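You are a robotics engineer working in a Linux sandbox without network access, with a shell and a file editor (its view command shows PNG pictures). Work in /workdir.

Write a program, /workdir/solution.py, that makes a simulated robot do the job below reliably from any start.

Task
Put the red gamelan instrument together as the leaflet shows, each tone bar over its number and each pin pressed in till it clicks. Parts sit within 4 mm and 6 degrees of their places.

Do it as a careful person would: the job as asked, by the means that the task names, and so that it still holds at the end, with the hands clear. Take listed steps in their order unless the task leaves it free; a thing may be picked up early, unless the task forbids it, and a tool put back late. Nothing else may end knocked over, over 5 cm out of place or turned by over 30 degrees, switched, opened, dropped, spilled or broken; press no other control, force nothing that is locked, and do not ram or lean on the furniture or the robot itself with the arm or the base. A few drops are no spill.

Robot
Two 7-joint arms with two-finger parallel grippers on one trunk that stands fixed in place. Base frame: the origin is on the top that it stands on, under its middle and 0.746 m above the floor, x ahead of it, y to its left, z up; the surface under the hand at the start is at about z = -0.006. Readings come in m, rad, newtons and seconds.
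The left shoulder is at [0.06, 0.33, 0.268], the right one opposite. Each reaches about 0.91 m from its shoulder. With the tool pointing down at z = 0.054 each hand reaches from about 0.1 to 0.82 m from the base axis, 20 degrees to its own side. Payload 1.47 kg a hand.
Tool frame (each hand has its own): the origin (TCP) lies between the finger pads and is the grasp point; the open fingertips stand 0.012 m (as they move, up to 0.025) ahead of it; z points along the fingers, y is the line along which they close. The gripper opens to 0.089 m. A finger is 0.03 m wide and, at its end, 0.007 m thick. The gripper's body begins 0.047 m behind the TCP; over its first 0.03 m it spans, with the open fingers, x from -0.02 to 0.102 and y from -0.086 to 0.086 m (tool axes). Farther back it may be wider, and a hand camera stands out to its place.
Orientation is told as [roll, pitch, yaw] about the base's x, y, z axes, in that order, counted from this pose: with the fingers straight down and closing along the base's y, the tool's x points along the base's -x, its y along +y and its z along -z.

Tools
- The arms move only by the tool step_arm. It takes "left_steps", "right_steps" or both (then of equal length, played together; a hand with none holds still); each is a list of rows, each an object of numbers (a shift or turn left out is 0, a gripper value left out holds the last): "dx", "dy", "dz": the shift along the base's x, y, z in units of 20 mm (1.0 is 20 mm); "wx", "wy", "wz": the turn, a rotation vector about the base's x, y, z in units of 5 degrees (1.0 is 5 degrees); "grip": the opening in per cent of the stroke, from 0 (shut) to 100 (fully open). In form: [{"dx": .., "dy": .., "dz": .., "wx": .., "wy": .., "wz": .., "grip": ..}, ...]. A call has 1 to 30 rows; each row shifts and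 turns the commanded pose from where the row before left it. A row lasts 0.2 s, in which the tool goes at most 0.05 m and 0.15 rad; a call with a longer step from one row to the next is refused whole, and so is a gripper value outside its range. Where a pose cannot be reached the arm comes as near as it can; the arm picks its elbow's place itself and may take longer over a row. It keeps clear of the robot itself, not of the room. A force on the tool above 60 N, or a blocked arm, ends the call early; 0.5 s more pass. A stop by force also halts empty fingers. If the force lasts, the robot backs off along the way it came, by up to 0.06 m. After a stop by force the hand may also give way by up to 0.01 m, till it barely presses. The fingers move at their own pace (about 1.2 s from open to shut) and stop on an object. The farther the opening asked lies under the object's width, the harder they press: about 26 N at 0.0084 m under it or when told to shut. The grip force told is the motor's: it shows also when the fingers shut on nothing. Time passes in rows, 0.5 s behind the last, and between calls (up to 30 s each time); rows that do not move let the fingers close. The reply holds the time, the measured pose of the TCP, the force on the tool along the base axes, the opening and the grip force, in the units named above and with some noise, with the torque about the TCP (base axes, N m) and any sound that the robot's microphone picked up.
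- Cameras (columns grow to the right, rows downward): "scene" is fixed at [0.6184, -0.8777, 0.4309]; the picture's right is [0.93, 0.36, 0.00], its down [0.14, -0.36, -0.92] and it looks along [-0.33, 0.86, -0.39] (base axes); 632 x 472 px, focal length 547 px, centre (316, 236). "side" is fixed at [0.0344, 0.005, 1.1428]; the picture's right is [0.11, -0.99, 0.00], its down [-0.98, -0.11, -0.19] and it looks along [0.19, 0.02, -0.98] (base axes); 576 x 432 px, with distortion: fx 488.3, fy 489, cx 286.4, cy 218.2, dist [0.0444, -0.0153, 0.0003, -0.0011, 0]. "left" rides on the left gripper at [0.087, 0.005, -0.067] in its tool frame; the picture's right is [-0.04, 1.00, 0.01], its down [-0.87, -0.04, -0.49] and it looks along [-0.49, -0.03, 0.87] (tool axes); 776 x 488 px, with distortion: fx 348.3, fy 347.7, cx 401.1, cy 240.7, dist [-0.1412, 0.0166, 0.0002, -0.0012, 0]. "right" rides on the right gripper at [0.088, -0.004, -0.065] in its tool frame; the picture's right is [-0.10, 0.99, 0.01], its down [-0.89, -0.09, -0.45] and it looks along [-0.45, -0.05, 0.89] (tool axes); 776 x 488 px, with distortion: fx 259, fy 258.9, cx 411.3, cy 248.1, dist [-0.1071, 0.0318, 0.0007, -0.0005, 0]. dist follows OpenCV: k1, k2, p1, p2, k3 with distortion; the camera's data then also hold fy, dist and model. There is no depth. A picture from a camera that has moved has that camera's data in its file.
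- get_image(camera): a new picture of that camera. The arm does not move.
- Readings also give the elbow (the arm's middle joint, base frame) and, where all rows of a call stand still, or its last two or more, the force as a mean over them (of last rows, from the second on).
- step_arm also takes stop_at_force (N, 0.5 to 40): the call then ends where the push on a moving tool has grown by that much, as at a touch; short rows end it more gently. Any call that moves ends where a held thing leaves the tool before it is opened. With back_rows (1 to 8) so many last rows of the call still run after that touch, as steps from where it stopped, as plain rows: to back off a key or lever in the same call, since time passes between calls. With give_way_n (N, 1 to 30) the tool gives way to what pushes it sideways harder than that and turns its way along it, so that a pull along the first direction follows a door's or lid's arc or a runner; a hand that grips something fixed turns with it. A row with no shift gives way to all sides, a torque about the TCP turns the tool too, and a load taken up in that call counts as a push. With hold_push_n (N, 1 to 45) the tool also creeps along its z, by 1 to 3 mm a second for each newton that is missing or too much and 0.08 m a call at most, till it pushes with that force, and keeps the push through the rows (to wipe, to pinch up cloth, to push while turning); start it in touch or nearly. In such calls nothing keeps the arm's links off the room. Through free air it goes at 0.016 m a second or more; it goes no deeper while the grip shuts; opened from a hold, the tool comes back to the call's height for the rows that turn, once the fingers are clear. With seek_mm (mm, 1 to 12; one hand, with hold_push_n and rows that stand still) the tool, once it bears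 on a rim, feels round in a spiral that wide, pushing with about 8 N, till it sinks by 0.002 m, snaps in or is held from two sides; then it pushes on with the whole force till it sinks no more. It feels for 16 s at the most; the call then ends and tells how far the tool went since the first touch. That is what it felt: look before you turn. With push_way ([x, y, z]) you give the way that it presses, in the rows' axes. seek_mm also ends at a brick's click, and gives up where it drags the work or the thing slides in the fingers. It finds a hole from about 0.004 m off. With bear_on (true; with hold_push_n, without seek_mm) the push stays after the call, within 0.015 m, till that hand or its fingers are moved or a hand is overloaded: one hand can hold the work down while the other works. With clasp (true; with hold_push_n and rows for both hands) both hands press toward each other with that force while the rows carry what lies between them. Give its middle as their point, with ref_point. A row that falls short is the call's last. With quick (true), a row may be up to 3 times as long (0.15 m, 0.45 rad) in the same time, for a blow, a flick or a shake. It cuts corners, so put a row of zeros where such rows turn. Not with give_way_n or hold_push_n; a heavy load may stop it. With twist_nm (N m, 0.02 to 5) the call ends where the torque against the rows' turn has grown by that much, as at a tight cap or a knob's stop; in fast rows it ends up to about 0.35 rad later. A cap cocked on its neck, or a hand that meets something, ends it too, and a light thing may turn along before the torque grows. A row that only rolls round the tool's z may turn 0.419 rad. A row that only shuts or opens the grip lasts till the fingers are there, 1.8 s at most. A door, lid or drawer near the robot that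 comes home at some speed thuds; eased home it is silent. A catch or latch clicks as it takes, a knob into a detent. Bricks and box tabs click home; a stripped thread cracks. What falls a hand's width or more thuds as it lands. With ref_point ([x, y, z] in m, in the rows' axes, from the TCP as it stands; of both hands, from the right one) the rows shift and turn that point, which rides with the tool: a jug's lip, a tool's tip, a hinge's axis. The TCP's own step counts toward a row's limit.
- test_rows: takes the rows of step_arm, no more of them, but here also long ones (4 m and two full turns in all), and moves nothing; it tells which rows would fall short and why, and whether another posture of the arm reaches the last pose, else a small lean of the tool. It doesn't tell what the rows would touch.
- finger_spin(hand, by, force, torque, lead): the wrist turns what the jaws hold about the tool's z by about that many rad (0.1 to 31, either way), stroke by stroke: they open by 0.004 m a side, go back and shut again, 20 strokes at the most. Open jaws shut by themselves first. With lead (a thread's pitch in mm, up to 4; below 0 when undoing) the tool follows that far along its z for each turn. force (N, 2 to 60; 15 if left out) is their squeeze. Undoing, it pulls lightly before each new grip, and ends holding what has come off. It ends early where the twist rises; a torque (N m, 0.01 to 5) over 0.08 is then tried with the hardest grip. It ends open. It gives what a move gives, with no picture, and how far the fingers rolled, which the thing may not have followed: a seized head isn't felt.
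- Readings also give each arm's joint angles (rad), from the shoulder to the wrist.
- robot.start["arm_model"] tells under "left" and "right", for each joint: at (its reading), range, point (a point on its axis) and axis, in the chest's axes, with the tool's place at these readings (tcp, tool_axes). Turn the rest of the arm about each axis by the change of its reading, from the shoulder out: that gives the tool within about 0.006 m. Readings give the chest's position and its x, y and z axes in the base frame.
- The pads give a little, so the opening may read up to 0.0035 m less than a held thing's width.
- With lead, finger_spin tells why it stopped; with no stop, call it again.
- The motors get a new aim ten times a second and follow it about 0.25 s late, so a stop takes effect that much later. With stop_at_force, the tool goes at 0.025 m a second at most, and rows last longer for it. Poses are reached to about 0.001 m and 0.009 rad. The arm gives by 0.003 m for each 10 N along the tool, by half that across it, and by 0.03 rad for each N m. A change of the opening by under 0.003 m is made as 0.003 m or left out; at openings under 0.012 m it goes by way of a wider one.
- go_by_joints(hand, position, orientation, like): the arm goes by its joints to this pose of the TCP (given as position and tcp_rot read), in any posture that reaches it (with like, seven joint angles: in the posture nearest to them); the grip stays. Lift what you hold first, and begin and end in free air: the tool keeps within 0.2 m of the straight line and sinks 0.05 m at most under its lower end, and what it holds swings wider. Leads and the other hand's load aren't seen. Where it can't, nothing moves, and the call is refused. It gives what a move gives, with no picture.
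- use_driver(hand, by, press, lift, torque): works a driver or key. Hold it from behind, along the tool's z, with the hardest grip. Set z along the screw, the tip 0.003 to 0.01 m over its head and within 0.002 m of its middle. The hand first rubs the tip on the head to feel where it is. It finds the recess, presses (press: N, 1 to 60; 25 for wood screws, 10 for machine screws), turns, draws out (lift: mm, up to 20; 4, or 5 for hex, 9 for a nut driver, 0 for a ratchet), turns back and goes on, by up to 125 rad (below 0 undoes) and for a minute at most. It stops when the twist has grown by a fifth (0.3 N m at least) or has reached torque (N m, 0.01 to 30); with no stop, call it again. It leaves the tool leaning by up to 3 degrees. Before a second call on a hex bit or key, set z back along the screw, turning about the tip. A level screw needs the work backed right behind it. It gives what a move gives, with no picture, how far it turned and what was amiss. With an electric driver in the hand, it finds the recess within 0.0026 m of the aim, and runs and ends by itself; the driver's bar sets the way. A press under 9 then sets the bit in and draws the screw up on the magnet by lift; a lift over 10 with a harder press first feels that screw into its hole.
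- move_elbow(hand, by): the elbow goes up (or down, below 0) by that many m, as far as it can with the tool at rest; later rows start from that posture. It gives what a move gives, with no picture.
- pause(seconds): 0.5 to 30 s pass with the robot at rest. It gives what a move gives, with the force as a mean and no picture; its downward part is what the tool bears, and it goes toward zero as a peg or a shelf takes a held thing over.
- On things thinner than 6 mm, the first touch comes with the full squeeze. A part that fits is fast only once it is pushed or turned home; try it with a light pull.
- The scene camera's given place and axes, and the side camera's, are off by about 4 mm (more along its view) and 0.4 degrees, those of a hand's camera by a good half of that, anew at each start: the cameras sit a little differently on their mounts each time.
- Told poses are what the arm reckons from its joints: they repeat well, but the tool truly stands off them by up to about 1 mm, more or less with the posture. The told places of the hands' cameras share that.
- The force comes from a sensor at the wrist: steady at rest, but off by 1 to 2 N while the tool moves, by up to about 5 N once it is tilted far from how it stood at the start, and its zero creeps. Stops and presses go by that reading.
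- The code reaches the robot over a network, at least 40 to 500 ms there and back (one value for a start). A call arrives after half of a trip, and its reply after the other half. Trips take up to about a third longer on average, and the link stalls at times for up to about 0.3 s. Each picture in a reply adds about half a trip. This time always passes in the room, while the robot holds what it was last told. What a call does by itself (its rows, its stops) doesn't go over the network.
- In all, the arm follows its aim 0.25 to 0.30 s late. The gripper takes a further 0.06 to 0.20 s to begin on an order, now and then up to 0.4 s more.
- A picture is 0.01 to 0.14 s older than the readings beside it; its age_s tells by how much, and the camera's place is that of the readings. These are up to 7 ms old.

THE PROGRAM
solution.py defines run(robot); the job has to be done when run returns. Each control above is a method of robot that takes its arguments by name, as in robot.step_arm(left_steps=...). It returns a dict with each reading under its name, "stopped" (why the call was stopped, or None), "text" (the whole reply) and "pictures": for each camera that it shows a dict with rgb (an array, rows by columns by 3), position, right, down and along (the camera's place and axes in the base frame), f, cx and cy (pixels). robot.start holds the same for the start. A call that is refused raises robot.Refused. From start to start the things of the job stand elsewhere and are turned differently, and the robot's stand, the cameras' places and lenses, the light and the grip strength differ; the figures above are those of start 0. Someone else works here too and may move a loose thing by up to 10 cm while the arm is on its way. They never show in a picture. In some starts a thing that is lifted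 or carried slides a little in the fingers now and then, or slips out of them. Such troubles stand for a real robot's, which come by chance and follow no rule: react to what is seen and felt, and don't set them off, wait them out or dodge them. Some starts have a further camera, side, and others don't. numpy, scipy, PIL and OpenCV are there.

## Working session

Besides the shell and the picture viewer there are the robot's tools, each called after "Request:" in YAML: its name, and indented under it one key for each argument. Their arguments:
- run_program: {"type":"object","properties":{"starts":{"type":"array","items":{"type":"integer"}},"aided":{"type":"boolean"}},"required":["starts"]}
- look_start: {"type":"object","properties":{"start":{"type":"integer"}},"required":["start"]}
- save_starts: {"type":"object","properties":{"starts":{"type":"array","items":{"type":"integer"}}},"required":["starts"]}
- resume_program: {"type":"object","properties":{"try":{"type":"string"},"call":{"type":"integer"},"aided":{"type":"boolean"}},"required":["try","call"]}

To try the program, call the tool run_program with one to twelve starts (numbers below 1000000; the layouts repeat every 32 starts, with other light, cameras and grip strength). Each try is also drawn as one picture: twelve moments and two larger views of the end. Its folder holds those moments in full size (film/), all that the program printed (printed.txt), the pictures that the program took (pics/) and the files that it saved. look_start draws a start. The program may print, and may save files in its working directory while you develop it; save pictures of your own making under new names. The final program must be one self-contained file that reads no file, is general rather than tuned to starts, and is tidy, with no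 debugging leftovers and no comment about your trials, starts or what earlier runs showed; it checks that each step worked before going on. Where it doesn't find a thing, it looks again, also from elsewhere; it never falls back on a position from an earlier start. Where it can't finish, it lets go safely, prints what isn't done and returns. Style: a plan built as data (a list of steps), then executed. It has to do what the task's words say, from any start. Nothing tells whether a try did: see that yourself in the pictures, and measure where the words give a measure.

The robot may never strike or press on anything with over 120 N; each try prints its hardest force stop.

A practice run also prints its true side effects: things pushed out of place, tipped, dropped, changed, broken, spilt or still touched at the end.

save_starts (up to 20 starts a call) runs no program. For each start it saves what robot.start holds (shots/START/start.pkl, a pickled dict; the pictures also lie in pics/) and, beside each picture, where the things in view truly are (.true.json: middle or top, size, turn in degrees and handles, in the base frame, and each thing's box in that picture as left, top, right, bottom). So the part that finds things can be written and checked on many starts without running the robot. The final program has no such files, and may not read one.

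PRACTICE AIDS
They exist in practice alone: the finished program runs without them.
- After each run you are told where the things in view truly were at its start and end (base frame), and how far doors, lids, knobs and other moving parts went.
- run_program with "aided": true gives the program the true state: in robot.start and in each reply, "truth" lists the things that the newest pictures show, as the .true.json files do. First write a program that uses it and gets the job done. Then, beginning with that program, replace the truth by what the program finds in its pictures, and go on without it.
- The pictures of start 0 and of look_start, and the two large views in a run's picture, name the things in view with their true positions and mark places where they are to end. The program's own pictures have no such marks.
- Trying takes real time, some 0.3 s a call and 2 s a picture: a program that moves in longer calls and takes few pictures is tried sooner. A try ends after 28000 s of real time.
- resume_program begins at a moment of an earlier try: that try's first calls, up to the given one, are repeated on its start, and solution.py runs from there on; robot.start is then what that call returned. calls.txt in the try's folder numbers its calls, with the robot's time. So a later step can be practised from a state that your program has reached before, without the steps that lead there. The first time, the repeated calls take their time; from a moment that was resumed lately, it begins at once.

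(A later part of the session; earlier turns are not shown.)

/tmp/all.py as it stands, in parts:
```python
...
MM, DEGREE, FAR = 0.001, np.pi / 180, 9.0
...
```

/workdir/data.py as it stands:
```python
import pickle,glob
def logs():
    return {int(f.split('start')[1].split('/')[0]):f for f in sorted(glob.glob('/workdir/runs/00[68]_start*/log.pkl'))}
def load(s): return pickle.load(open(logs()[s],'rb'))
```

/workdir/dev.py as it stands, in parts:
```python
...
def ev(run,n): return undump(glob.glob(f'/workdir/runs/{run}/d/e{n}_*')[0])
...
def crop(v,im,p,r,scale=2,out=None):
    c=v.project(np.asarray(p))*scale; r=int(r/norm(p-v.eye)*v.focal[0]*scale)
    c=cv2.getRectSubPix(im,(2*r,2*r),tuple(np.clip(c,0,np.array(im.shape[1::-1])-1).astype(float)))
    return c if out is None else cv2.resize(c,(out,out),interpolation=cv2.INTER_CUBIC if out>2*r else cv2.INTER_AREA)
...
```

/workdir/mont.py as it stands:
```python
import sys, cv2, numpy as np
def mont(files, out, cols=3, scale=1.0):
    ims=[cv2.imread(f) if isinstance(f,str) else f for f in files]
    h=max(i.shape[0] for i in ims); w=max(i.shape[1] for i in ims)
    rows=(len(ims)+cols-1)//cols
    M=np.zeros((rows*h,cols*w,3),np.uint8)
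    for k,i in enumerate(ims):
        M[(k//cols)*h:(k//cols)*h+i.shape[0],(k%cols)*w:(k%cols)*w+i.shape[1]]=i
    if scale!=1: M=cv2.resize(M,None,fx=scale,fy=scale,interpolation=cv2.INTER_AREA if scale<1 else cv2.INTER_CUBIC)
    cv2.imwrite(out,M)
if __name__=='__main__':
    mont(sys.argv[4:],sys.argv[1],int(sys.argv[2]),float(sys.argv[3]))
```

```bash
cd /workdir && f(){ grep -v '   \. ' runs/$1/log.txt | sed 's/  */ /g; s/\[ /[/g' | awk -v a="$2" '$0~a{p=1} p' | grep -v "trough_drift\|follow_trough\|seen_near\|>> hand_over\|>> insert\|>> press\|!! insert" | head -$3 | cut -c1-170; }; f 042_start171 "pin of tone bar 3" 30; echo; f 042_start171 "lay the mallet" 22
```

```text
[244 474s] >> carry_out e41 press in the pin of tone bar 3
[252 488s] take_stock e42 pin 0.07 -> <pin [539.1 437.4 0.8] 0.91> (2.5s)
[252 488s] choose e43 <pin [539.1 437.4 0.8] 0.91> -> Way(1.6 left use 1 c 0.0 w 5 o 17) (1.2s)
[252 488s] >> pick_up e44 <pin [539.1 437.4 0.8] 0.91> Way(1.6 left use 1 c 0.0 w 5 o 17)
[275 539s] !! carry_out e41 injected
[276 540s] >> carry_out e47 press in the pin of tone bar 3
[284 552s] sits e48 press in the pin of tone bar 3 -> False (0.1s)
[290 559s] sits e49 lay tone bar 3 over its number -> True (0.2s)
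[296 566s] take_stock e50 pin 0.07 -> <pin [257.8 286.2 0.8] 0.88> (2.1s)
[296 566s] choose e51 <pin [257.8 286.2 0.8] 0.88> -> Way(3.6 right use 1 c 0.9 w 5 o 17) (1.5s)
[296 566s] >> pick_up e52 <pin [257.8 286.2 0.8] 0.88> Way(3.6 right use 1 c 0.9 w 5 o 17)
[338 645s] >> carry_out e55 press in the pin of tone bar 4
[344 651s] take_stock e56 pin 0.07 -> <pin [550.8 69.5 0.8] 0.91> <pin [532.8 81.2 0.8] 0.37> <pin [513.8 57.3 15.5] 0.35> (3.8s)
[344 651s] choose e57 <pin [550.8 69.5 0.8] 0.91> -> Way(1.9 right use 1 c 0.0 w 5 o 17) (2.2s)
[344 651s] >> pick_up e58 <pin [550.8 69.5 0.8] 0.91> Way(1.9 right use 1 c 0.0 w 5 o 17)
[370 711s] !! carry_out e55 injected
[371 713s] >> carry_out e61 press in the pin of tone bar 4
[377 719s] sits e62 press in the pin of tone bar 4 -> False (0.1s)
[383 726s] sits e63 lay tone bar 4 over its number -> True (0.3s)
[389 733s] take_stock e64 pin 0.07 -> (1.3s)
[389 733s] take_stock e65 pin 0.2 -> <pin [186.4 289.4 0.8] 0.91> <pin [456.5 72.6 -0.8] 0.64> (4.2s)
[396 747s] take_stock e66 pin 0.07 -> <pin [562.1 229.8 0.8] 0.91> <pin [558.6 164.6 0.8] 0.90> <pin [504. 288.3 0.8] 0.63> <pin [527.2 267.1 0.8] 0.40> (4.2s)
[396 747s] choose e67 <pin [562.1 229.8 0.8] 0.91> -> Way(2.1 left use 1 c 0.0 w 5 o 17) (1.4s)
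[396 747s] choose e68 <pin [558.6 164.6 0.8] 0.90> -> Way(1.8 left use 1 c 0.0 w 5 o 17) (2.0s)
[396 747s] choose e69 <pin [504. 288.3 0.8] 0.63> -> Way(9.2 left use 2 c 3.0 w 49 o 61) (3.8s)
[396 747s] >> pick_up e70 <pin [558.6 164.6 0.8] 0.90> Way(1.8 left use 1 c 0.0 w 5 o 17)
[433 827s] >> carry_out e73 fit the left scroll
[439 836s] take_stock e74 scroll 0.07 -> <scroll [629.7 -88.9 13. ] 0.66> (8.5s)
[439 836s] choose e75 <scroll [629.7 -88.9 13. ] 0.66> -> Way(8.2 left use 2 c 0.0 w 43 o 55) (0.3s)
[439 836s] >> pick_up e76 <scroll [629.7 -88.9 13. ] 0.66> Way(8.2 left use 2 c 0.0 w 43 o 55)

[570 1159s] >> carry_out e97 lay the mallet in its cradles
[576 1168s] take_stock e98 mallet 0.07 -> <mallet [449.3 -215. 23.2] 0.74> (0.7s)
[576 1168s] choose e99 <mallet [449.3 -215. 23.2] 0.74> -> Way(4.1 right use 0 c 0.7 w 13 o 25) (0.3s)
[576 1168s] >> pick_up e100 <mallet [449.3 -215. 23.2] 0.74> Way(4.1 right use 0 c 0.7 w 13 o 25)
[588 1194s] !! carry_out e97 injected
[590 1196s] >> carry_out e102 lay the mallet in its cradles
[597 1204s] sits e103 lay the mallet in its cradles -> False (0.1s)
[604 1213s] take_stock e104 mallet 0.07 -> (0.6s)
[604 1213s] take_stock e105 mallet 0.2 -> (0.8s)
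[642 1268s] take_stock e106 mallet -> <mallet [78.3 259.9 10.5] 0.66> (7.6s)
[648 1282s] take_stock e107 mallet 0.07 -> <mallet [79. 259.7 10.5] 0.61> (0.4s)
[648 1282s] choose e108 <mallet [79. 259.7 10.5] 0.61> -> Way(17.4 left use 2 c 0.9 w 12 o 24) (0.2s)
[648 1282s] make_room e109 <mallet [79. 259.7 10.5] 0.61> -> False (0.0s)
[648 1282s] >> pick_up e110 <mallet [79. 259.7 10.5] 0.61> Way(17.4 left use 2 c 0.9 w 12 o 24)
[656 1300s] !! pick_up e110 the mallet slipped
[656 1300s] !! carry_out e102 the mallet slipped
[657 1302s] >> carry_out e111 lay the mallet in its cradles
[664 1312s] sits e112 lay the mallet in its cradles -> False (0.1s)
[672 1323s] take_stock e113 mallet 0.07 -> <mallet [72.1 259.3 10.5] 0.57> (0.3s)
[672 1323s] choose e114 <mallet [72.1 259.3 10.5] 0.57> -> Way(26.7 left use 2 c 0.9 w 12 o 24) (0.2s)
[672 1323s] make_room e115 <mallet [72.1 259.3 10.5] 0.57> -> False (0.0s)
[672 1323s] >> pick_up e116 <mallet [72.1 259.3 10.5] 0.57> Way(26.7 left use 2 c 0.9 w 12 o 24)
```

```bash
cd /workdir && f(){ grep -v '   \. ' runs/$1/log.txt | sed 's/  */ /g; s/\[ /[/g' | awk -v a="$2" '$0~a{p=1} p' | grep "take_stock\|!! carry\|pick_up\|sits.*pin" | head -$3 | cut -c1-170; }; f 042_start165 "pin of tone bar 3" 22; echo; f 042_start160 "pin of tone bar 3" 20
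cat > exp/vw.py <<'E'
from dev import *
ims=[]
for a in sys.argv[2:]:
    r,e,x,y,z,rad=a.split(','); V=ev(r,e)['args'][1]; p=np.array([x,y,z],float)*MM
    for v in V[:3]: ims.append(crop(v,cv2.resize(np.ascontiguousarray(v.raw[...,::-1]),None,fx=2,fy=2,interpolation=cv2.INTER_CUBIC),p,float(rad)*MM,2,250))
mont(ims,'/workdir/v/'+sys.argv[1]+'.png',6)
E
./py exp/vw.py a 042_start170,36,282,70,76,50 042_start171,64,356,134,47,60 042_start171,113,72,260,6,150 042_start171,107,72,260,6,150
```

```text
[243 512s] take_stock e41 pin 0.07 -> <pin [500. -105.1 5.7] 0.87> (2.2s)
[243 512s] >> pick_up e43 <pin [500. -105.1 5.7] 0.87> Way(1.7 right use 1 c 0.0 w 5 o 17)
[264 565s] !! carry_out e40 injected
[271 574s] sits e47 press in the pin of tone bar 3 -> False (0.1s)
[283 591s] take_stock e49 pin 0.07 -> <pin [270.9 316. 60.9] 0.66> (1.9s)
[283 591s] >> pick_up e51 <pin [270.9 316. 60.9] 0.66> Way(2.9 right use 1 c 0.9 w 5 o 17)
[292 618s] !! pick_up e51 the fingers did not get hold of the pin
[292 618s] !! carry_out e46 the fingers did not get hold of the pin
[301 632s] sits e53 press in the pin of tone bar 3 -> False (0.1s)
[313 650s] take_stock e55 pin 0.07 -> <pin [510.2 26.1 5.7] 0.90> <pin [463.3 18.1 5.7] 0.82> (3.3s)
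[313 650s] >> pick_up e58 <pin [510.2 26.1 5.7] 0.90> Way(1.7 right use 1 c 0.0 w 5 o 17)
[360 746s] take_stock e62 pin 0.07 -> <pin [542.7 273.8 5.7] 0.92> (3.0s)
[360 746s] >> pick_up e64 <pin [542.7 273.8 5.7] 0.92> Way(2.6 left use 1 c 0.9 w 5 o 17)
[384 800s] !! carry_out e61 injected
[393 814s] sits e68 press in the pin of tone bar 4 -> False (0.1s)
[405 830s] take_stock e70 pin 0.07 -> (1.8s)
[405 830s] take_stock e71 pin 0.2 -> <pin [249.4 358. 5.7] 0.89> <pin [398.2 197. 90.3] 0.52> <pin [433.7 167.8 16.7] 0.36> (4.1s)
[413 849s] take_stock e72 pin 0.07 -> <pin [462.1 17.8 5.7] 0.80> (3.6s)
[413 849s] >> pick_up e74 <pin [462.1 17.8 5.7] 0.80> Way(2.3 left use 1 c 0.0 w 5 o 12)
[461 944s] take_stock e78 scroll 0.07 -> <scroll [149.6 77.4 18. ] 0.71> (1.8s)
[461 944s] >> pick_up e80 <scroll [149.6 77.4 18. ] 0.71> Way(1.8 right use 1 c 0.1 w 17 o 29)
[484 994s] !! carry_out e77 injected

[188 429s] take_stock e37 pin 0.07 -> <pin [539.9 -329.9 1.4] 0.85> (2.3s)
[188 429s] >> pick_up e39 <pin [539.9 -329.9 1.4] 0.85> Way(1.3 right use 1 c 0.0 w 5 o 17)
[210 484s] !! carry_out e36 injected
[219 498s] sits e43 press in the pin of tone bar 3 -> True (0.1s)
[219 498s] take_stock e44 pin 0.03 -> (1.3s)
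[240 535s] take_stock e46 pin 0.07 -> (1.3s)
[240 535s] take_stock e47 pin 0.2 -> <pin [440.6 14.5 1.4] 0.68> <pin [167. 24.7 1.4] 0.57> (3.3s)
[246 550s] take_stock e48 pin 0.07 -> <pin [497.9 431.8 1.4] 0.91> (2.2s)
[246 550s] >> pick_up e50 <pin [497.9 431.8 1.4] 0.91> Way(1.2 left use 1 c 0.0 w 5 o 17)
[272 610s] !! carry_out e45 injected
[281 623s] sits e54 press in the pin of tone bar 4 -> False (0.1s)
[293 640s] take_stock e56 pin 0.07 -> (2.2s)
[293 640s] take_stock e57 pin 0.2 -> <pin [440.3 15. 1.4] 0.66> <pin [169.5 24.9 1.4] 0.51> (4.1s)
[299 654s] take_stock e58 pin 0.07 -> <pin [544.8 374.2 1.4] 0.85> (2.2s)
[299 654s] >> pick_up e60 <pin [544.8 374.2 1.4] 0.85> Way(1.4 left use 1 c 0.1 w 5 o 17)
[393 818s] !! carry_out e53 the pin does not go in
[408 850s] sits e65 press in the pin of tone bar 4 -> True (0.1s)
[408 850s] take_stock e66 pin 0.03 -> <pin [278.5 15.6 59.5] 0.89> (1.3s)
[408 850s] >> pick_up e68 <pin [278.5 15.6 59.5] 0.89> Way(2.0 right use 0 c 0.0 w 16 o 28)
[441 910s] take_stock e71 scroll 0.07 -> <scroll [474.1 -193.6 50.1] 0.63> (8.6s)
```

View /workdir/v/a.png

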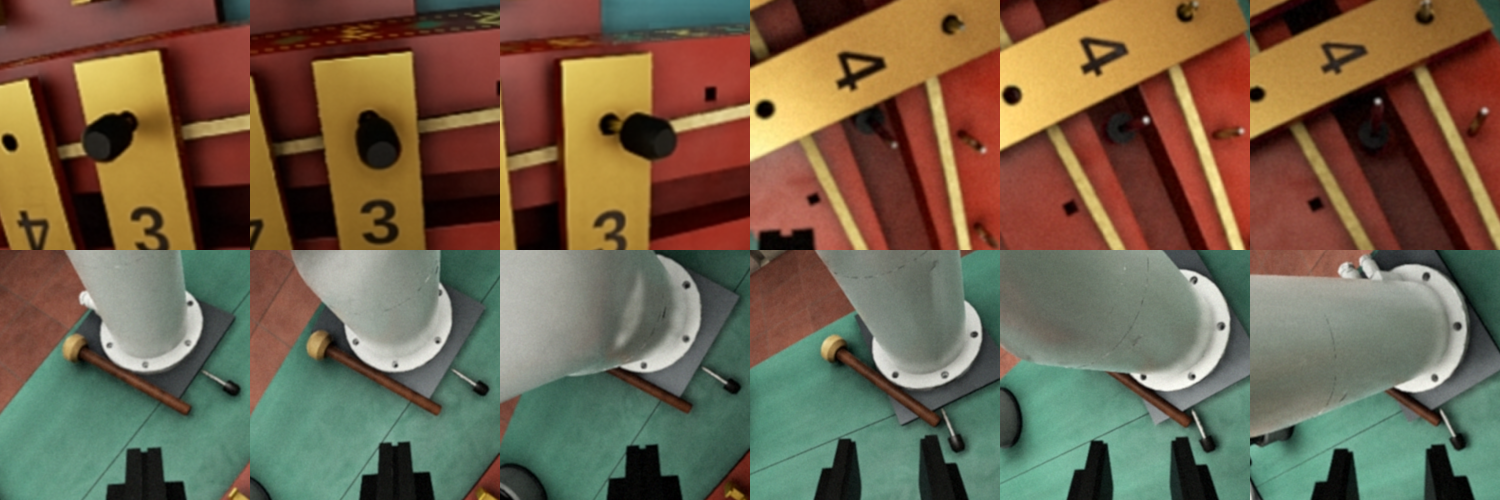

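```bash
cd /workdir && ls && wc -l src/*.py && cat build.py && cat ed.py
```

```text
build.py
cam.py
data.py
dev.py
ed.py
evl
exp
final_v1.py
lg
mont.py
pics
py
runs
shots
solution.py
src
src_v1
start0
tap.py
tru.py
v
   142 src/00_geometry.py
   141 src/10_arm.py
   146 src/20_view.py
   117 src/25_shape.py
    38 src/30_trough.py
   438 src/40_kinds.py
   173 src/50_room.py
   243 src/60_body.py
   137 src/70_stock.py
   204 src/80_planner.py
   371 src/90_job.py
  2150 total
"""python3 build.py [final] [key=value ...]   (dev options: until=sim s, resume=checkpoint, code=file)"""
import glob,sys,os
src=''.join(open(f).read() for f in sorted(glob.glob('/workdir/src/*.py')))
if 'final' not in sys.argv:
    opt=dict(a.split('=',1) for a in sys.argv[1:])
    if 'until' in opt: opt['until']=float(opt['until'])
    if 'code' in opt: opt['code']=open(opt['code']).read()
    if 'resume' in opt: opt['resume']=os.path.abspath(opt['resume'])
    src+=f'\nOPT = {opt!r}\n'+open('/workdir/tap.py').read()+(open(opt['patch']).read() if 'patch' in opt else '')
compile(src,'solution.py','exec'); open('/workdir/solution.py','w').write(src); print(len(src.splitlines()),'lines')
def sub(p,a,b,n=1):
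    p='/workdir/'+p if p.endswith('.py') else __import__('glob').glob(f'/workdir/src/*{p}.py')[0]; s=open(p).read()
    assert s.count(a)>=1,('missing',a); assert n==0 or s.count(a)==n,('count',s.count(a),a); open(p,'w').write(s.replace(a,b))
def span(p,a,b,new):
    p=__import__('glob').glob(f'/workdir/src/*{p}.py')[0]; s=open(p).read(); i=s.index(a); j=s.index(b,i+1) if b else len(s); open(p,'w').write(s[:i]+new+s[j:])
```

```bash
cd /workdir && cat src/job.py
```

```text
cat: src/job.py: No such file or directory
```

```bash
cd /workdir && cat src/90_job.py src/70_stock.py
```

```text
# --------------------------------------------------------------------------
# The job
# --------------------------------------------------------------------------

Step = namedtuple("Step", "task kind seat entry engaged push pinned", defaults=[None])
LIGHT_TOUCH, TOUCH, FIRM_PUSH, ATTEMPTS = 4.0, 6.0, 53.0, 12
PECKS = np.array([(0, 0), (0, 0), (3, 0), (-3, 0), (1.5, 2.7), (-1.5, -2.7), (-1.5, 2.7), (1.5, -2.7), (6, 0), (-6, 0), (9, 0), (-9, 0)]) * MM


def build_plan(scale):
    """The leaflet's steps.

    A seat is told in the trough's frame. A part enters at entry above it, is led in with the force push,
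    and may be let go once it is lower than engaged. A pin goes through the bar of the step pinned, and is
    then pressed till it clicks.
    """
    bars = []
    bars += [Bar(scale, index, bars) for index in range(7)]
    pin, scroll, mallet = Pin(scale), Scroll(scale), Mallet(scale)
    laying = [Step(f"lay {bar.name} over its number", bar, pose(at=(x, 0, 0.008)), 0.019, 0.004, 4) for bar, x in zip(bars, BAR_X)]
    pinning = [Step(f"press in the pin of {step.kind.name}", pin, pose(UPRIGHT, (x, -y, 0.022)), 0.032, PIN_ENGAGED, 8, step)
               for step, x, y in zip(laying, BAR_X, BAR_HOLE_Y)]
    return [*laying, *pinning,
            Step("fit the left scroll", scroll, pose(UPRIGHT, -MORTISE_X * EX), 0.022, 0.007, 10),
            Step("fit the right scroll", scroll, HALF_TURN @ pose(UPRIGHT, -MORTISE_X * EX), 0.022, 0.007, 10),
            Step("lay the mallet in its cradles", mallet, pose(turn(EZ, -np.pi / 2), (-0.008, -0.108, -0.0205)), 0.014, 0.009, 4)]


class Job:
    def __init__(self, robot):
        self.room = Room()
        self.body = Body(robot, self.room)
        self.stock = Stock(self.body, self.room)
        self.planner = Planner(self.body, self.room, self.stock)
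        self.attitudes, self.attempts = dict.fromkeys(HANDS, TOOL_DOWN), Counter()
        self.begun, self.reached, self.laid = set(), set(), set()

    def creep(self, hand, goal, force=TOUCH, speed=0.025):
        """Moves toward the goal till the hand feels that force; returns how far short it stays."""
        self.body.glide(hand, goal, speed, stop_at_force=force)
        return norm(self.body.tool(hand)[:3, 3] - goal[:3, 3])

    def measure_load(self, hand, view):
        """Finds how the load lies between the pads, along which it may have slid or turned."""
        load, tool = self.body.loads[hand], self.body.tool(hand)
        shape, pads = load.kind.shape, tool @ pose(at=0.018 * EZ)
        x, z, pitch = combos(np.arange(-12, 13, 2) * MM, np.arange(-6, 11, 2) * MM, np.arange(-32, 33, 4) * DEGREE)
        slips = pose(turn(EY, pitch), np.c_[x, 0 * x, z]) @ inv(pads) @ tool @ load.frame
        doubts = 0.3 * np.tanh(norm(np.c_[2 * x, z, 0.04 * pitch]) / 0.01)
        held = slips[np.argmax(shape.match([view], pads @ slips, 0.002) - doubts)]
        twist, share = fit_edges([view], lambda twist, _: shape.edges(pads @ nudge(twist) @ held, view.eye), shape.paint.tint,
                                 (0.002, 0.0004, 0.002, 0.002, 0.02, 0.003), (8, 5, 3))
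        if share < 0.3:
            raise Setback(f"the {load.kind.name} has turned in the fingers")
        load.frame = inv(tool) @ pads @ nudge(twist) @ held

    def take_hold(self, hand, part):
        """Notes the part as the hand's load; the pads have centred it and set it square."""
        kind, tool = part.kind, self.body.tool(hand)
        held, pads = inv(tool) @ part.frame, pose(at=0.018 * EZ)
        across = unit(held[1, :3] * [1, 0, 1]) if kind.shape.is_round else np.round(held[1, :3])
        across = held[:3, :3] @ across
        if across[1] > 0.97:
            held = pads @ nudge(np.r_[0, 0, 0, np.cross(across, EY)]) @ inv(pads) @ held
        points = carry(held, kind.points)
        y = points[(np.abs(points[:, 0]) < FINGER_HALF) & (points[:, 2] < tip_reach(self.body.opening(hand))), 1]
        self.body.loads[hand] = Part(kind, shifted(held, -(y.min() + y.max()) / 2 * EY) if len(y) else held)

    def pick_up(self, part, way, clutter):
        body, hand, tool = self.body, way.hand, part.frame @ way.grasp["tool"]
        self.planner.misses.append(tool)
        body.travel(hand, way.postures)
        body.grip(hand, way.opening)
        if self.creep(hand, backed(tool, STANDOFF)) > 0.005:
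            raise Setback(f"the hand met something above the {part.kind.name}")
        view = body.look(hand)
        sight = np.linspace(part.points[::5], view.eye, 30)
        in_sight = view.sees(sight[0]) & (clutter.distance(sight[2:]) > 0.003).all(0)
        if in_sight.mean() > 0.6 and not part.kind.shows(view, part.frame):
            raise Setback(f"the {part.kind.name} is no longer where it was")
        if self.creep(hand, tool, LIGHT_TOUCH) > 0.004 or body.grip(hand, 0) < EMPTY:
            self.creep(hand, backed(body.tool(hand), STANDOFF), 20)
            raise Setback(f"the fingers did not get hold of the {part.kind.name}")
        self.stock.loose.remove(part)
        self.take_hold(hand, part)
        self.attitudes[hand] = tool[:3, :3]
        if self.creep(hand, shifted(body.tool(hand), 0.03 * EZ), 40) > 0.015:
            self.stock.loose.append(self.let_go(hand, -STANDOFF * tool[:3, 2]))
            raise Setback(f"the {part.kind.name} does not come free")
        body.rise(hand)
        self.planner.misses.pop()

    def let_go(self, hand, away):
        """Opens the fingers a little and draws them back by that shift; returns the part as it was left."""
        body = self.body
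        load, tool, body.loads[hand] = body.loads[hand], body.tool(hand), None
        body.grip(hand, eased(body.opening(hand), 0.005))
        self.creep(hand, shifted(body.tool(hand), away), 20)
        return Part(load.kind, tool @ load.frame)

    def set_down(self, hand):
        """Lowers the load onto a free place on the table or, with none in reach, onto what is below it."""
        body = self.body
        goal = self.planner.resting_place(hand, body.loads[hand], self.attitudes[hand])
        tool = goal.tool if goal.cost < NEVER else shifted(body.tool(hand), (goal.tool - body.tool(hand))[2, 3] * EZ)
        self.planner.rests.append(tool[:3, 3])
        if goal.cost < NEVER:
            body.travel(hand, goal.postures)
        if self.creep(hand, shifted(tool, 0.01 * EZ)) < 0.005:
            self.creep(hand, shifted(tool, -0.04 * EZ), 3, 0.01)
        self.stock.loose.append(self.let_go(hand, 0.03 * EZ))

    def hand_over(self, giver, seat):
        body, taker, load = self.body, OTHER[giver], self.body.loads[giver]
        cost, grasp, postures = self.planner.meeting(giver, load.kind, inv(load.frame), body.opening(giver), seat)
        if cost >= NEVER:
            raise Setback(f"the {load.kind.name} cannot be handed over as it is held")
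        body.travel(giver, postures[giver][::-1])
        offered = body.tool(giver)
        body.rise(taker)
        body.grip(taker, eased(grasp["width"], 0.006))
        body.follow(taker, body.route(taker, postures[taker][0], True))
        if body.off_by(giver, offered) > 0.004:
            raise Setback(f"the {giver} hand does not keep still")
        tool = body.tool(giver) @ load.frame @ grasp["tool"]
        body.move(taker, backed(tool, 0.03), 0.05)
        if self.creep(taker, tool, LIGHT_TOUCH) < 0.003:
            with suppress(Slip):
                body.grip(taker, 0)
        if abs(body.opening(taker) - grasp["width"]) > 0.005:
            body.grip(taker, eased(grasp["width"], 0.006))
            self.creep(taker, backed(body.tool(taker), STANDOFF), 20)
            raise Setback(f"the {taker} hand did not get hold of the {load.kind.name}")
        self.take_hold(taker, Part(load.kind, tool @ inv(grasp["tool"])))
        self.attitudes[taker] = TOOL_DOWN
        self.let_go(giver, -STANDOFF * body.tool(giver)[:3, 2])
        return taker

    def make_room(self, part, clutter):
        """Slides the pins' block back by a finger's breadth if it hems the part in; tells whether it did."""
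        body, back, (hand, goal) = self.body, self.room.trough[:3, 1], self.planner.wedging(part, clutter)
        if goal.cost >= NEVER or self.attempts["make room"] >= 3:
            return False
        self.attempts["make room"] += 1
        body.travel(hand, goal.postures)
        body.grip(hand, 0)
        if self.creep(hand, backed(goal.tool, STANDOFF)) < 0.005 and self.creep(hand, goal.tool, LIGHT_TOUCH) < 0.004:
            self.creep(hand, shifted(goal.tool, 0.026 * back), TOUCH, 0.01)
            self.creep(hand, shifted(body.tool(hand), -0.004 * back))
        self.creep(hand, backed(body.tool(hand), STANDOFF), 20)
        return True

    def lift(self, kind, seat, reluctance, sighting=None):
        """Picks up a part of this kind, for the seat or, with none, to shift it; returns the way it was taken.

        If another kind of part lies over it, that one is picked up instead, to be shifted.
        """
        parts, views = sighting or self.stock.seek(kind, reluctance)
        clutters = {part: Clutter(self.room, part, views) for part in parts}
        part, way = self.planner.easiest(clutters, seat)
        if seat is not None and way.cost + 3 * self.planner.missed(part) > kind.shift_cost + 6:
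            for other in self.stock.believed:
                if other.kind not in kind.family and KDTree(other.points[:, :2]).query(part.points[:, :2])[0].min() < 0.012:
                    return self.lift(other.kind, None, lambda rival: 10 * norm(rival.centre - other.centre))
            if self.make_room(part, clutters[part]):
                return self.lift(kind, seat, reluctance)
        if way.cost >= NEVER:
            self.planner.misses.append(part.frame)
            raise Setback(f"the fingers cannot get at the {kind.name}")
        self.pick_up(part, way, clutters[part])
        return way

    def fetch(self, kind, seat, sighting):
        """Gets a part of this kind, the sighted one if there is one, into a hand, held ready for the seat; returns the hand."""
        def reluctance(part):
            hemmed_in = self.room.fixtures[1].distance(part.centre) < LANE
            return 0.3 * (self.planner.missed(part) + hemmed_in - norm(part.centre - seat[:3, 3])) + part.vague - (part.score == HANDLED)

        for _ in range(4):
            way, sighting = self.lift(kind, seat, reluctance, sighting), None
            if way.grasp["use"] != SHIFT:
                return way.hand if way.grasp["use"] == FIT else self.hand_over(way.hand, seat)
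            self.set_down(way.hand)
        raise Setback(f"no {kind.name} could be fetched")

    def hole_offset(self, laying, view):
        """How far the hole of a bar that is to be pinned lies off its socket."""
        bar, seat = laying.kind, self.room.place(laying.seat)
        seen = bar.seen_near([view], seat)
        return np.zeros(3) if seen is None else carry(seen - seat, -bar.hole_y * EY) * [1, 1, 0]

    def seen_seat(self, seat, view):
        """The seat as the view shows it, which has to be about where it was."""
        seen = self.room.trough_drift([view]) @ seat
        if norm(seen[:3, 3] - seat[:3, 3]) > 0.005:
            raise Setback("the trough has moved")
        return seen

    def lead_in(self, hand, step, bottom):
        """Pushes a load that has entered on, each time from where the hand has given way to; returns how far short it stays."""
        mark, engaged = step.entry * self.room.scale - 0.002, step.engaged * self.room.scale
        while engaged <= (short := self.body.tool(hand)[2, 3] - bottom) < mark:
            self.creep(hand, shifted(self.body.tool(hand), -(short + 0.005) * EZ), step.push, 0.012)
            mark = short - MM
        return short

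    def insert(self, hand, step):
        """Lowers the load into its seat, feeling round if it is blocked; a pin draws its bar into line on the way."""
        body, room, load = self.body, self.room, self.body.loads[hand]
        goal = self.planner.landing(hand, load.kind, inv(load.frame), body.opening(hand), room.place(step.seat))
        if goal.cost >= NEVER:
            raise Setback(f"the {load.kind.name} cannot be fitted as it is held")
        seat, entry = goal.tool @ load.frame, step.entry * room.scale * EZ
        self.begun.add(step.task)
        body.travel(hand, goal.postures)
        for peck in PECKS:
            first = step.task not in self.reached
            self.reached.add(step.task)
            self.creep(hand, shifted(seat @ inv(load.frame), entry + 0.018 * EZ))
            view, aim = body.look(hand), seat
            view.block([Solid(carry(body.tool(hand), load.corners))])
            if isinstance(load.kind, Bar):
                self.measure_load(hand, view)
                aim = self.seen_seat(seat, view)
            elif first:
                self.seen_seat(seat, view)
            tool = aim @ inv(load.frame)
            tool = shifted(tool, unit(tool[:3, :2] @ peck * [1, 1, 0]) * norm(peck))
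            stops = [entry + 0.005 * EZ, entry - 0.008 * EZ]
            if step.pinned:
                stops = [*(stops + self.hole_offset(step.pinned, view)), entry - 0.009 * EZ]
            for stop in stops:
                if body.glide(hand, shifted(tool, stop), 0.012, stop_at_force=LIGHT_TOUCH):
                    break
            short = self.lead_in(hand, step, tool[2, 3])
            if short < step.engaged * room.scale:
                return
            body.move(hand, shifted(body.tool(hand), entry + (0.012 - min(short, entry[2])) * EZ), 0.04)
        raise Setback(f"the {load.kind.name} does not go in")

    def go_over(self, step):
        """Brings an empty hand over the step's seat; returns the hand."""
        options = [(goal.cost, hand, goal.postures) for hand in HANDS
                   for _, goal in self.planner.fittings(hand, step.kind, self.room.place(step.seat))]
        if not options:
            raise NoWay("neither hand gets over the place")
        _, hand, postures = cheapest(options)
        self.body.travel(hand, postures)
        return hand

    def press(self, hand, step):
        """Presses a pin home with the shut fingertips, in small steps that make up for the arm's giving way."""
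        body, pin = self.body, Part(step.kind, self.room.place(step.seat))
        top = pose(body.tool(hand)[:3, :3], [*pin.frame[:2, 3], pin.points[:, 2].max()])
        home = backed(top, tip_reach(0) - carry(inv(top), pin.points)[:, 2].min())
        body.grip(hand, 0)
        self.creep(hand, shifted(home, 0.024 * EZ))
        self.creep(hand, shifted(home, -0.008 * EZ), 3, 0.008)
        pushed, clicked = np.zeros(6), False
        for _ in range(30):
            miss, force = twist_between(body.tool(hand), home), body.force(hand)
            followed_through, clicked = clicked, "snap" in body.heard
            if followed_through or (clicked and miss[2] > -MM) or force[2] > FIRM_PUSH or not -0.022 < miss[2] < 0.004:
                break
            push = np.r_[0.9 * miss[:2] + 0.0003 * force[:2], -0.003 if force[2] < FIRM_PUSH - 6 else -0.0015, 0.9 * miss[3:]]
            pushed += push
            if body.step(hand, push, 0.008):
                pushed[:] = 0
        body.step(hand, np.r_[0.012 * EZ, 0, 0, 0] - pushed, 0.06)
        if abs(miss[2]) >= (0.005 if clicked else 0.0025 if force[2] > FIRM_PUSH else 0):
            raise Setback("the pin did not click home")

    def tick_off(self, step):
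        self.room.fitted[step.task], self.planner.rests, self.body.heard = step, [], ""
        self.stock.loose = [part for part in self.stock.loose
                            if part.kind is not step.kind or norm(part.centre - self.room.seated[-1].centre) > 0.025]

    def review(self, steps):
        """Looks again at steps that are done; a part that has left its place has to be fitted anew."""
        for step in steps:
            del self.room.fitted[step.task]
            self.stock.loose.append(Part(step.kind, self.room.place(step.seat)))
            if not self.stock.inspect(step):
                raise Setback(f"the {step.kind.name} has left its place")
            self.tick_off(step)

    def carry_out(self, step):
        """Does one step; if an earlier try set off for the seat, it first looks at what that try has left.

        A part that has fallen into its seat is taken up again and set down properly.
        """
        body, room, stock = self.body, self.room, self.stock
        self.planner.allow_for(step.kind, room.place(step.seat))
        views = stock.inspect(step) if step.task in self.begun else []
        may_stay = step.task in self.laid or "snap" in body.heard or self.attempts[step.task] > ATTEMPTS - 4
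        fallen = None if may_stay or not views else stock.sight_in_seat(step, views)
        if views and not fallen:
            if step.pinned:
                self.press(self.go_over(step), step)
        else:
            if step.pinned and step.task in self.reached and not fallen:
                self.review([step.pinned])
            self.laid.discard(step.task)
            hand = self.fetch(step.kind, room.place(step.seat), fallen)
            self.insert(hand, step)
            self.laid.add(step.task)
            stock.loose.append(self.let_go(hand, -0.035 * body.tool(hand)[:3, 2]))
            if step.pinned:
                self.press(hand, step)
            body.rise(hand)
            if not (step.pinned or (isinstance(step.kind, Bar) and stock.sits(step, [body.look(hand)])) or stock.inspect(step)):
                raise Setback(f"the {step.kind.name} is not seen in its place")
        self.tick_off(step)

    def recover(self):
        """Empties the hands and lifts them clear; what has slipped out is expected below."""
        body = self.body
        for hand, load in body.loads.items():
            body.loads[hand] = None
            if load and body.grip(hand, 0) < EMPTY:
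                frame = body.tool(hand) @ load.frame
                self.stock.loose.append(Part(load.kind, shifted(frame, (self.room.table_z + 0.02 - frame[2, 3]) * EZ)))
            elif load:
                body.loads[hand] = load
                self.set_down(hand)
            body.rise(hand)

    def withdraw(self):
        for hand in HANDS:
            self.body.park(hand)

    def attempt(self, task, action, *arguments):
        """Tries the action once, starting with empty hands; tells whether it worked.

        A reckoning that fails for want of data is a setback like any other.
        """
        try:
            self.recover()
            action(*arguments)
        except (Setback, ValueError, IndexError) as setback:
            print(f"Trying to {task}: {setback}")
            self.attempts[task] += getattr(setback, "attempts", Setback.attempts)
            return False
        return True

    def persist(self, task, action):
        return any(self.attempt(task, action) for _ in range(ATTEMPTS))

    def execute(self, plan):
        """Takes the steps in their order, as far as it gets, and at last looks again at the parts that no pin holds."""
        unpinned, finished = [step for step in plan if isinstance(step.kind, (Scroll, Mallet))], False
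        while not finished:
            to_do = [(step.task, self.carry_out, step) for step in plan if step.task not in self.room.fitted]
            to_do.append(("check the finished instrument", self.review, unpinned))
            if self.attempts[to_do[0][0]] >= ATTEMPTS:
                break
            finished = self.attempt(*to_do[0]) and len(to_do) == 1
        if not self.persist("take the hands away", self.withdraw):
            print("Not done: take the hands away")
        print("The instrument is complete." if finished else "Not done: " + "; ".join(task for task, *_ in to_do))


def run(robot):
    job = Job(robot)
    if not job.persist("measure the room", job.stock.measure_room):
        print("Not done: the trough was not found, so nothing is fitted.")
        return
    plan = build_plan(job.room.scale)
    for kind, count in Counter(step.kind.family[0] for step in plan).items():
        job.stock.take_stock(kind, job.stock.overviews, 3 + 3 * count)
    job.execute(plan)
# --------------------------------------------------------------------------
# Keeping track of the parts
# --------------------------------------------------------------------------

TILES = np.array([(-0.17, 0.14, 0), (-0.15, 0.42, 0), (0.17, 0.42, 0), (0.13, 0.14, 0)])
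SIDE = {"left": np.array([1, 1, 1]), "right": np.array([1, -1, 1])}


class Stock:
    """Where the parts were last seen, and the looking that keeps this up to date."""

    def __init__(self, body, room):
        self.body, self.room = body, room
        self.loose, self.overviews = [], []

    @property
    def believed(self):
        return [part for part in self.loose if part.score > part.kind.sure - 0.04]

    def measure_room(self):
        """Finds the furniture and the trough, and takes pictures of the whole table."""
        body, room, views = self.body, self.room, []
        for hand in HANDS:
            views += body.sweep([hand], (0.31, 0.08, 0) * SIDE[hand] + self.jitter(0.02), [(0, 0.04, 0.5) * SIDE[hand]])
        room.find_trough(views)
        views.append(body.look("scene"))
        room.find_furniture(views)
        for hand in HANDS[::-1]:
            x, y, z = room.trough[:3, 3]
            q, _ = body.arms[hand].solve(pose(TOOL_DOWN, [(x, np.clip(0.05 * SIDE[hand][1], y - 0.12, y + 0.12), z + 0.15)]))
            for q[0, 6] in np.copysign(1.9, body.joints(hand)[6]) * np.array([1, 0, -1]):
                body.travel(hand, q)
                views.append(body.look(hand))
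            views += self.scan(TILES * SIDE[hand])
        room.calibrate(views)
        room.find_furniture(views)
        self.overviews = views[3:]
        for view in self.overviews:
            view.block(room.screens)

    def jitter(self, size):
        return self.body.random.uniform(-size, size, 3) * [1, 1, 0]

    def scan(self, tiles, height=0.38):
        """Pictures from above of these places, which are told from the trough's middle."""
        views = []
        for tile in tiles:
            with suppress(NoWay):
                views += self.body.sweep(HANDS, np.append(self.room.trough[:2, 3], self.room.table_z) + tile, [height * EZ])
        return views

    def take_stock(self, kind, views, tries, centre=np.zeros(3), radius=FAR):
        """Brings what is known of this kind's family within the radius in line with the views."""
        def wanted(points):
            return (norm((points - centre)[..., :2]) < radius) & self.room.on_table(points)

        earlier = [part for part in self.loose if part.kind in kind.family and wanted(part.centre)]
        earlier = {part: near for part in earlier if (near := best_views(views, part.points, kind.view_count))}
        self.loose = [part for part in self.loose if part not in earlier]
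        others = [Part(part.kind, part.frame) for part in self.loose + self.room.seated if part.kind in kind.family]
        again = [part.kind.polish(near, part.frame[None]) for part, near in earlier.items()]
        fresh = kind.family[len(kind.family) // 2].find(views, self.room.table_z, wanted, tries, others, again)
        fresh = [Part(part.kind, part.frame, part.score, vague=part.vague) for part in fresh]
        self.loose += fresh
        return fresh

    def views_round(self, part):
        """Close pictures of the part from three sides; for a pin they go along the gaps between the things."""
        along, back = part.frame[:3, 1], self.room.trough[:3, 1]
        across = unit(np.cross(along, EZ) if abs(along[2]) < 0.7 else part.frame[:3, 2] * [1, 1, 0])
        across = self.room.trough[:3, 0] if isinstance(part.kind, Pin) else across
        outward = back * np.sign(back @ (part.centre - self.room.trough[:3, 3]))
        offsets = -part.kind.view_spread * across, 0.03 * outward, part.kind.view_spread * across
        offsets = [offset + 0.265 * EZ + self.jitter(0.01) for offset in offsets]
        return self.body.sweep(HANDS, part.centre, offsets, along * isinstance(part.kind, Mallet))

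    def sight(self, kind, views, centre, radius, sure):
        """The parts of this kind that the views show clearly within the radius, and the views; None if there are none."""
        parts = [part for part in self.take_stock(kind, views, 4, centre, radius) if part.kind is kind and part.score > sure]
        return (parts, views) if parts else None

    def seek(self, kind, reluctance):
        """Looks till parts of this kind show clearly: where they were, round there, then all over the table."""
        feet = [(MAST[0, :3], 0.08), *((arm.shoulder, 0.095) for arm in self.body.arms.values())]
        sure, deceptive = kind.sure, list(feet)
        for _ in range(30):
            leads = [part for part in self.loose if part.kind is kind
                     and (part.score > sure or all(norm((place - part.centre)[:2]) > radius for place, radius in deceptive))]
            if not leads:
                if sure < kind.enough + 0.03:
                    break
                tiles = np.concatenate([TILES * SIDE[hand] for hand in HANDS])
                self.take_stock(kind, self.scan([tile + self.jitter(0.1) for tile in tiles for _ in range(2)], 0.3), 30)
                sure, deceptive = sure - 0.06, list(feet)
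                continue
            lead = min(leads, key=lambda part: reluctance(part) - 10 * min(part.score, sure))
            deceptive.append((lead.centre, 0.04))
            with suppress(NoWay):
                views = self.views_round(lead)
                if sighting := self.sight(kind, views, lead.centre, 0.07, sure):
                    return sighting
                if lead.score > sure:
                    self.take_stock(kind, views, 12, lead.centre, 0.2)
            if lead in self.loose:
                self.loose.remove(lead)
        raise Missing(f"no {kind.name} is in sight")

    def sits(self, step, views):
        """Whether the views show the step's part in its seat."""
        return step.kind.sits(views, self.room.trough_drift(views) @ self.room.place(step.seat))

    def inspect(self, step):
        """New pictures from all round the seat, if they show the part in it; a trough that has been moved is found again."""
        views = self.views_round(Part(step.kind, self.room.place(step.seat)))
        try:
            self.room.follow_trough(views)
        except Setback:
            self.room.follow_trough(self.scan(box([0], (-0.12, 0, 0.12), [0]), 0.45), 0.13)
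            views = self.views_round(Part(step.kind, self.room.place(step.seat)))
        return views if self.sits(step, views) else []

    def sight_in_seat(self, step, views):
        """A sighting of the part that lies loose in the step's seat."""
        self.loose.append(Part(step.kind, self.room.place(step.seat)))
        return self.sight(step.kind, views, self.loose[-1].centre, 0.03, step.kind.sure)

    def elbow_room(self, points):
        """How far the bare table top reaches round each of the points."""
        steps = np.arange(-0.9, 0.9, 0.005)
        cells = box(steps, steps, [self.room.table_z]).reshape(len(steps), len(steps), 3)
        bare = np.any([view.sees(cells) & (view.colour(cells) @ (GREEN - RED) > 0.15) for view in self.overviews], 0)
        bare = ndimage.binary_closing(bare) & self.room.on_table(cells, 0.03)
        for part in self.loose:
            bare[tuple(np.searchsorted(steps[:-1], part.points[:, :2].T - 0.0025))] = False
        return ndimage.map_coordinates(0.005 * ndimage.distance_transform_edt(bare), (points[..., :2].T + 0.9) / 0.005, order=1).T
```

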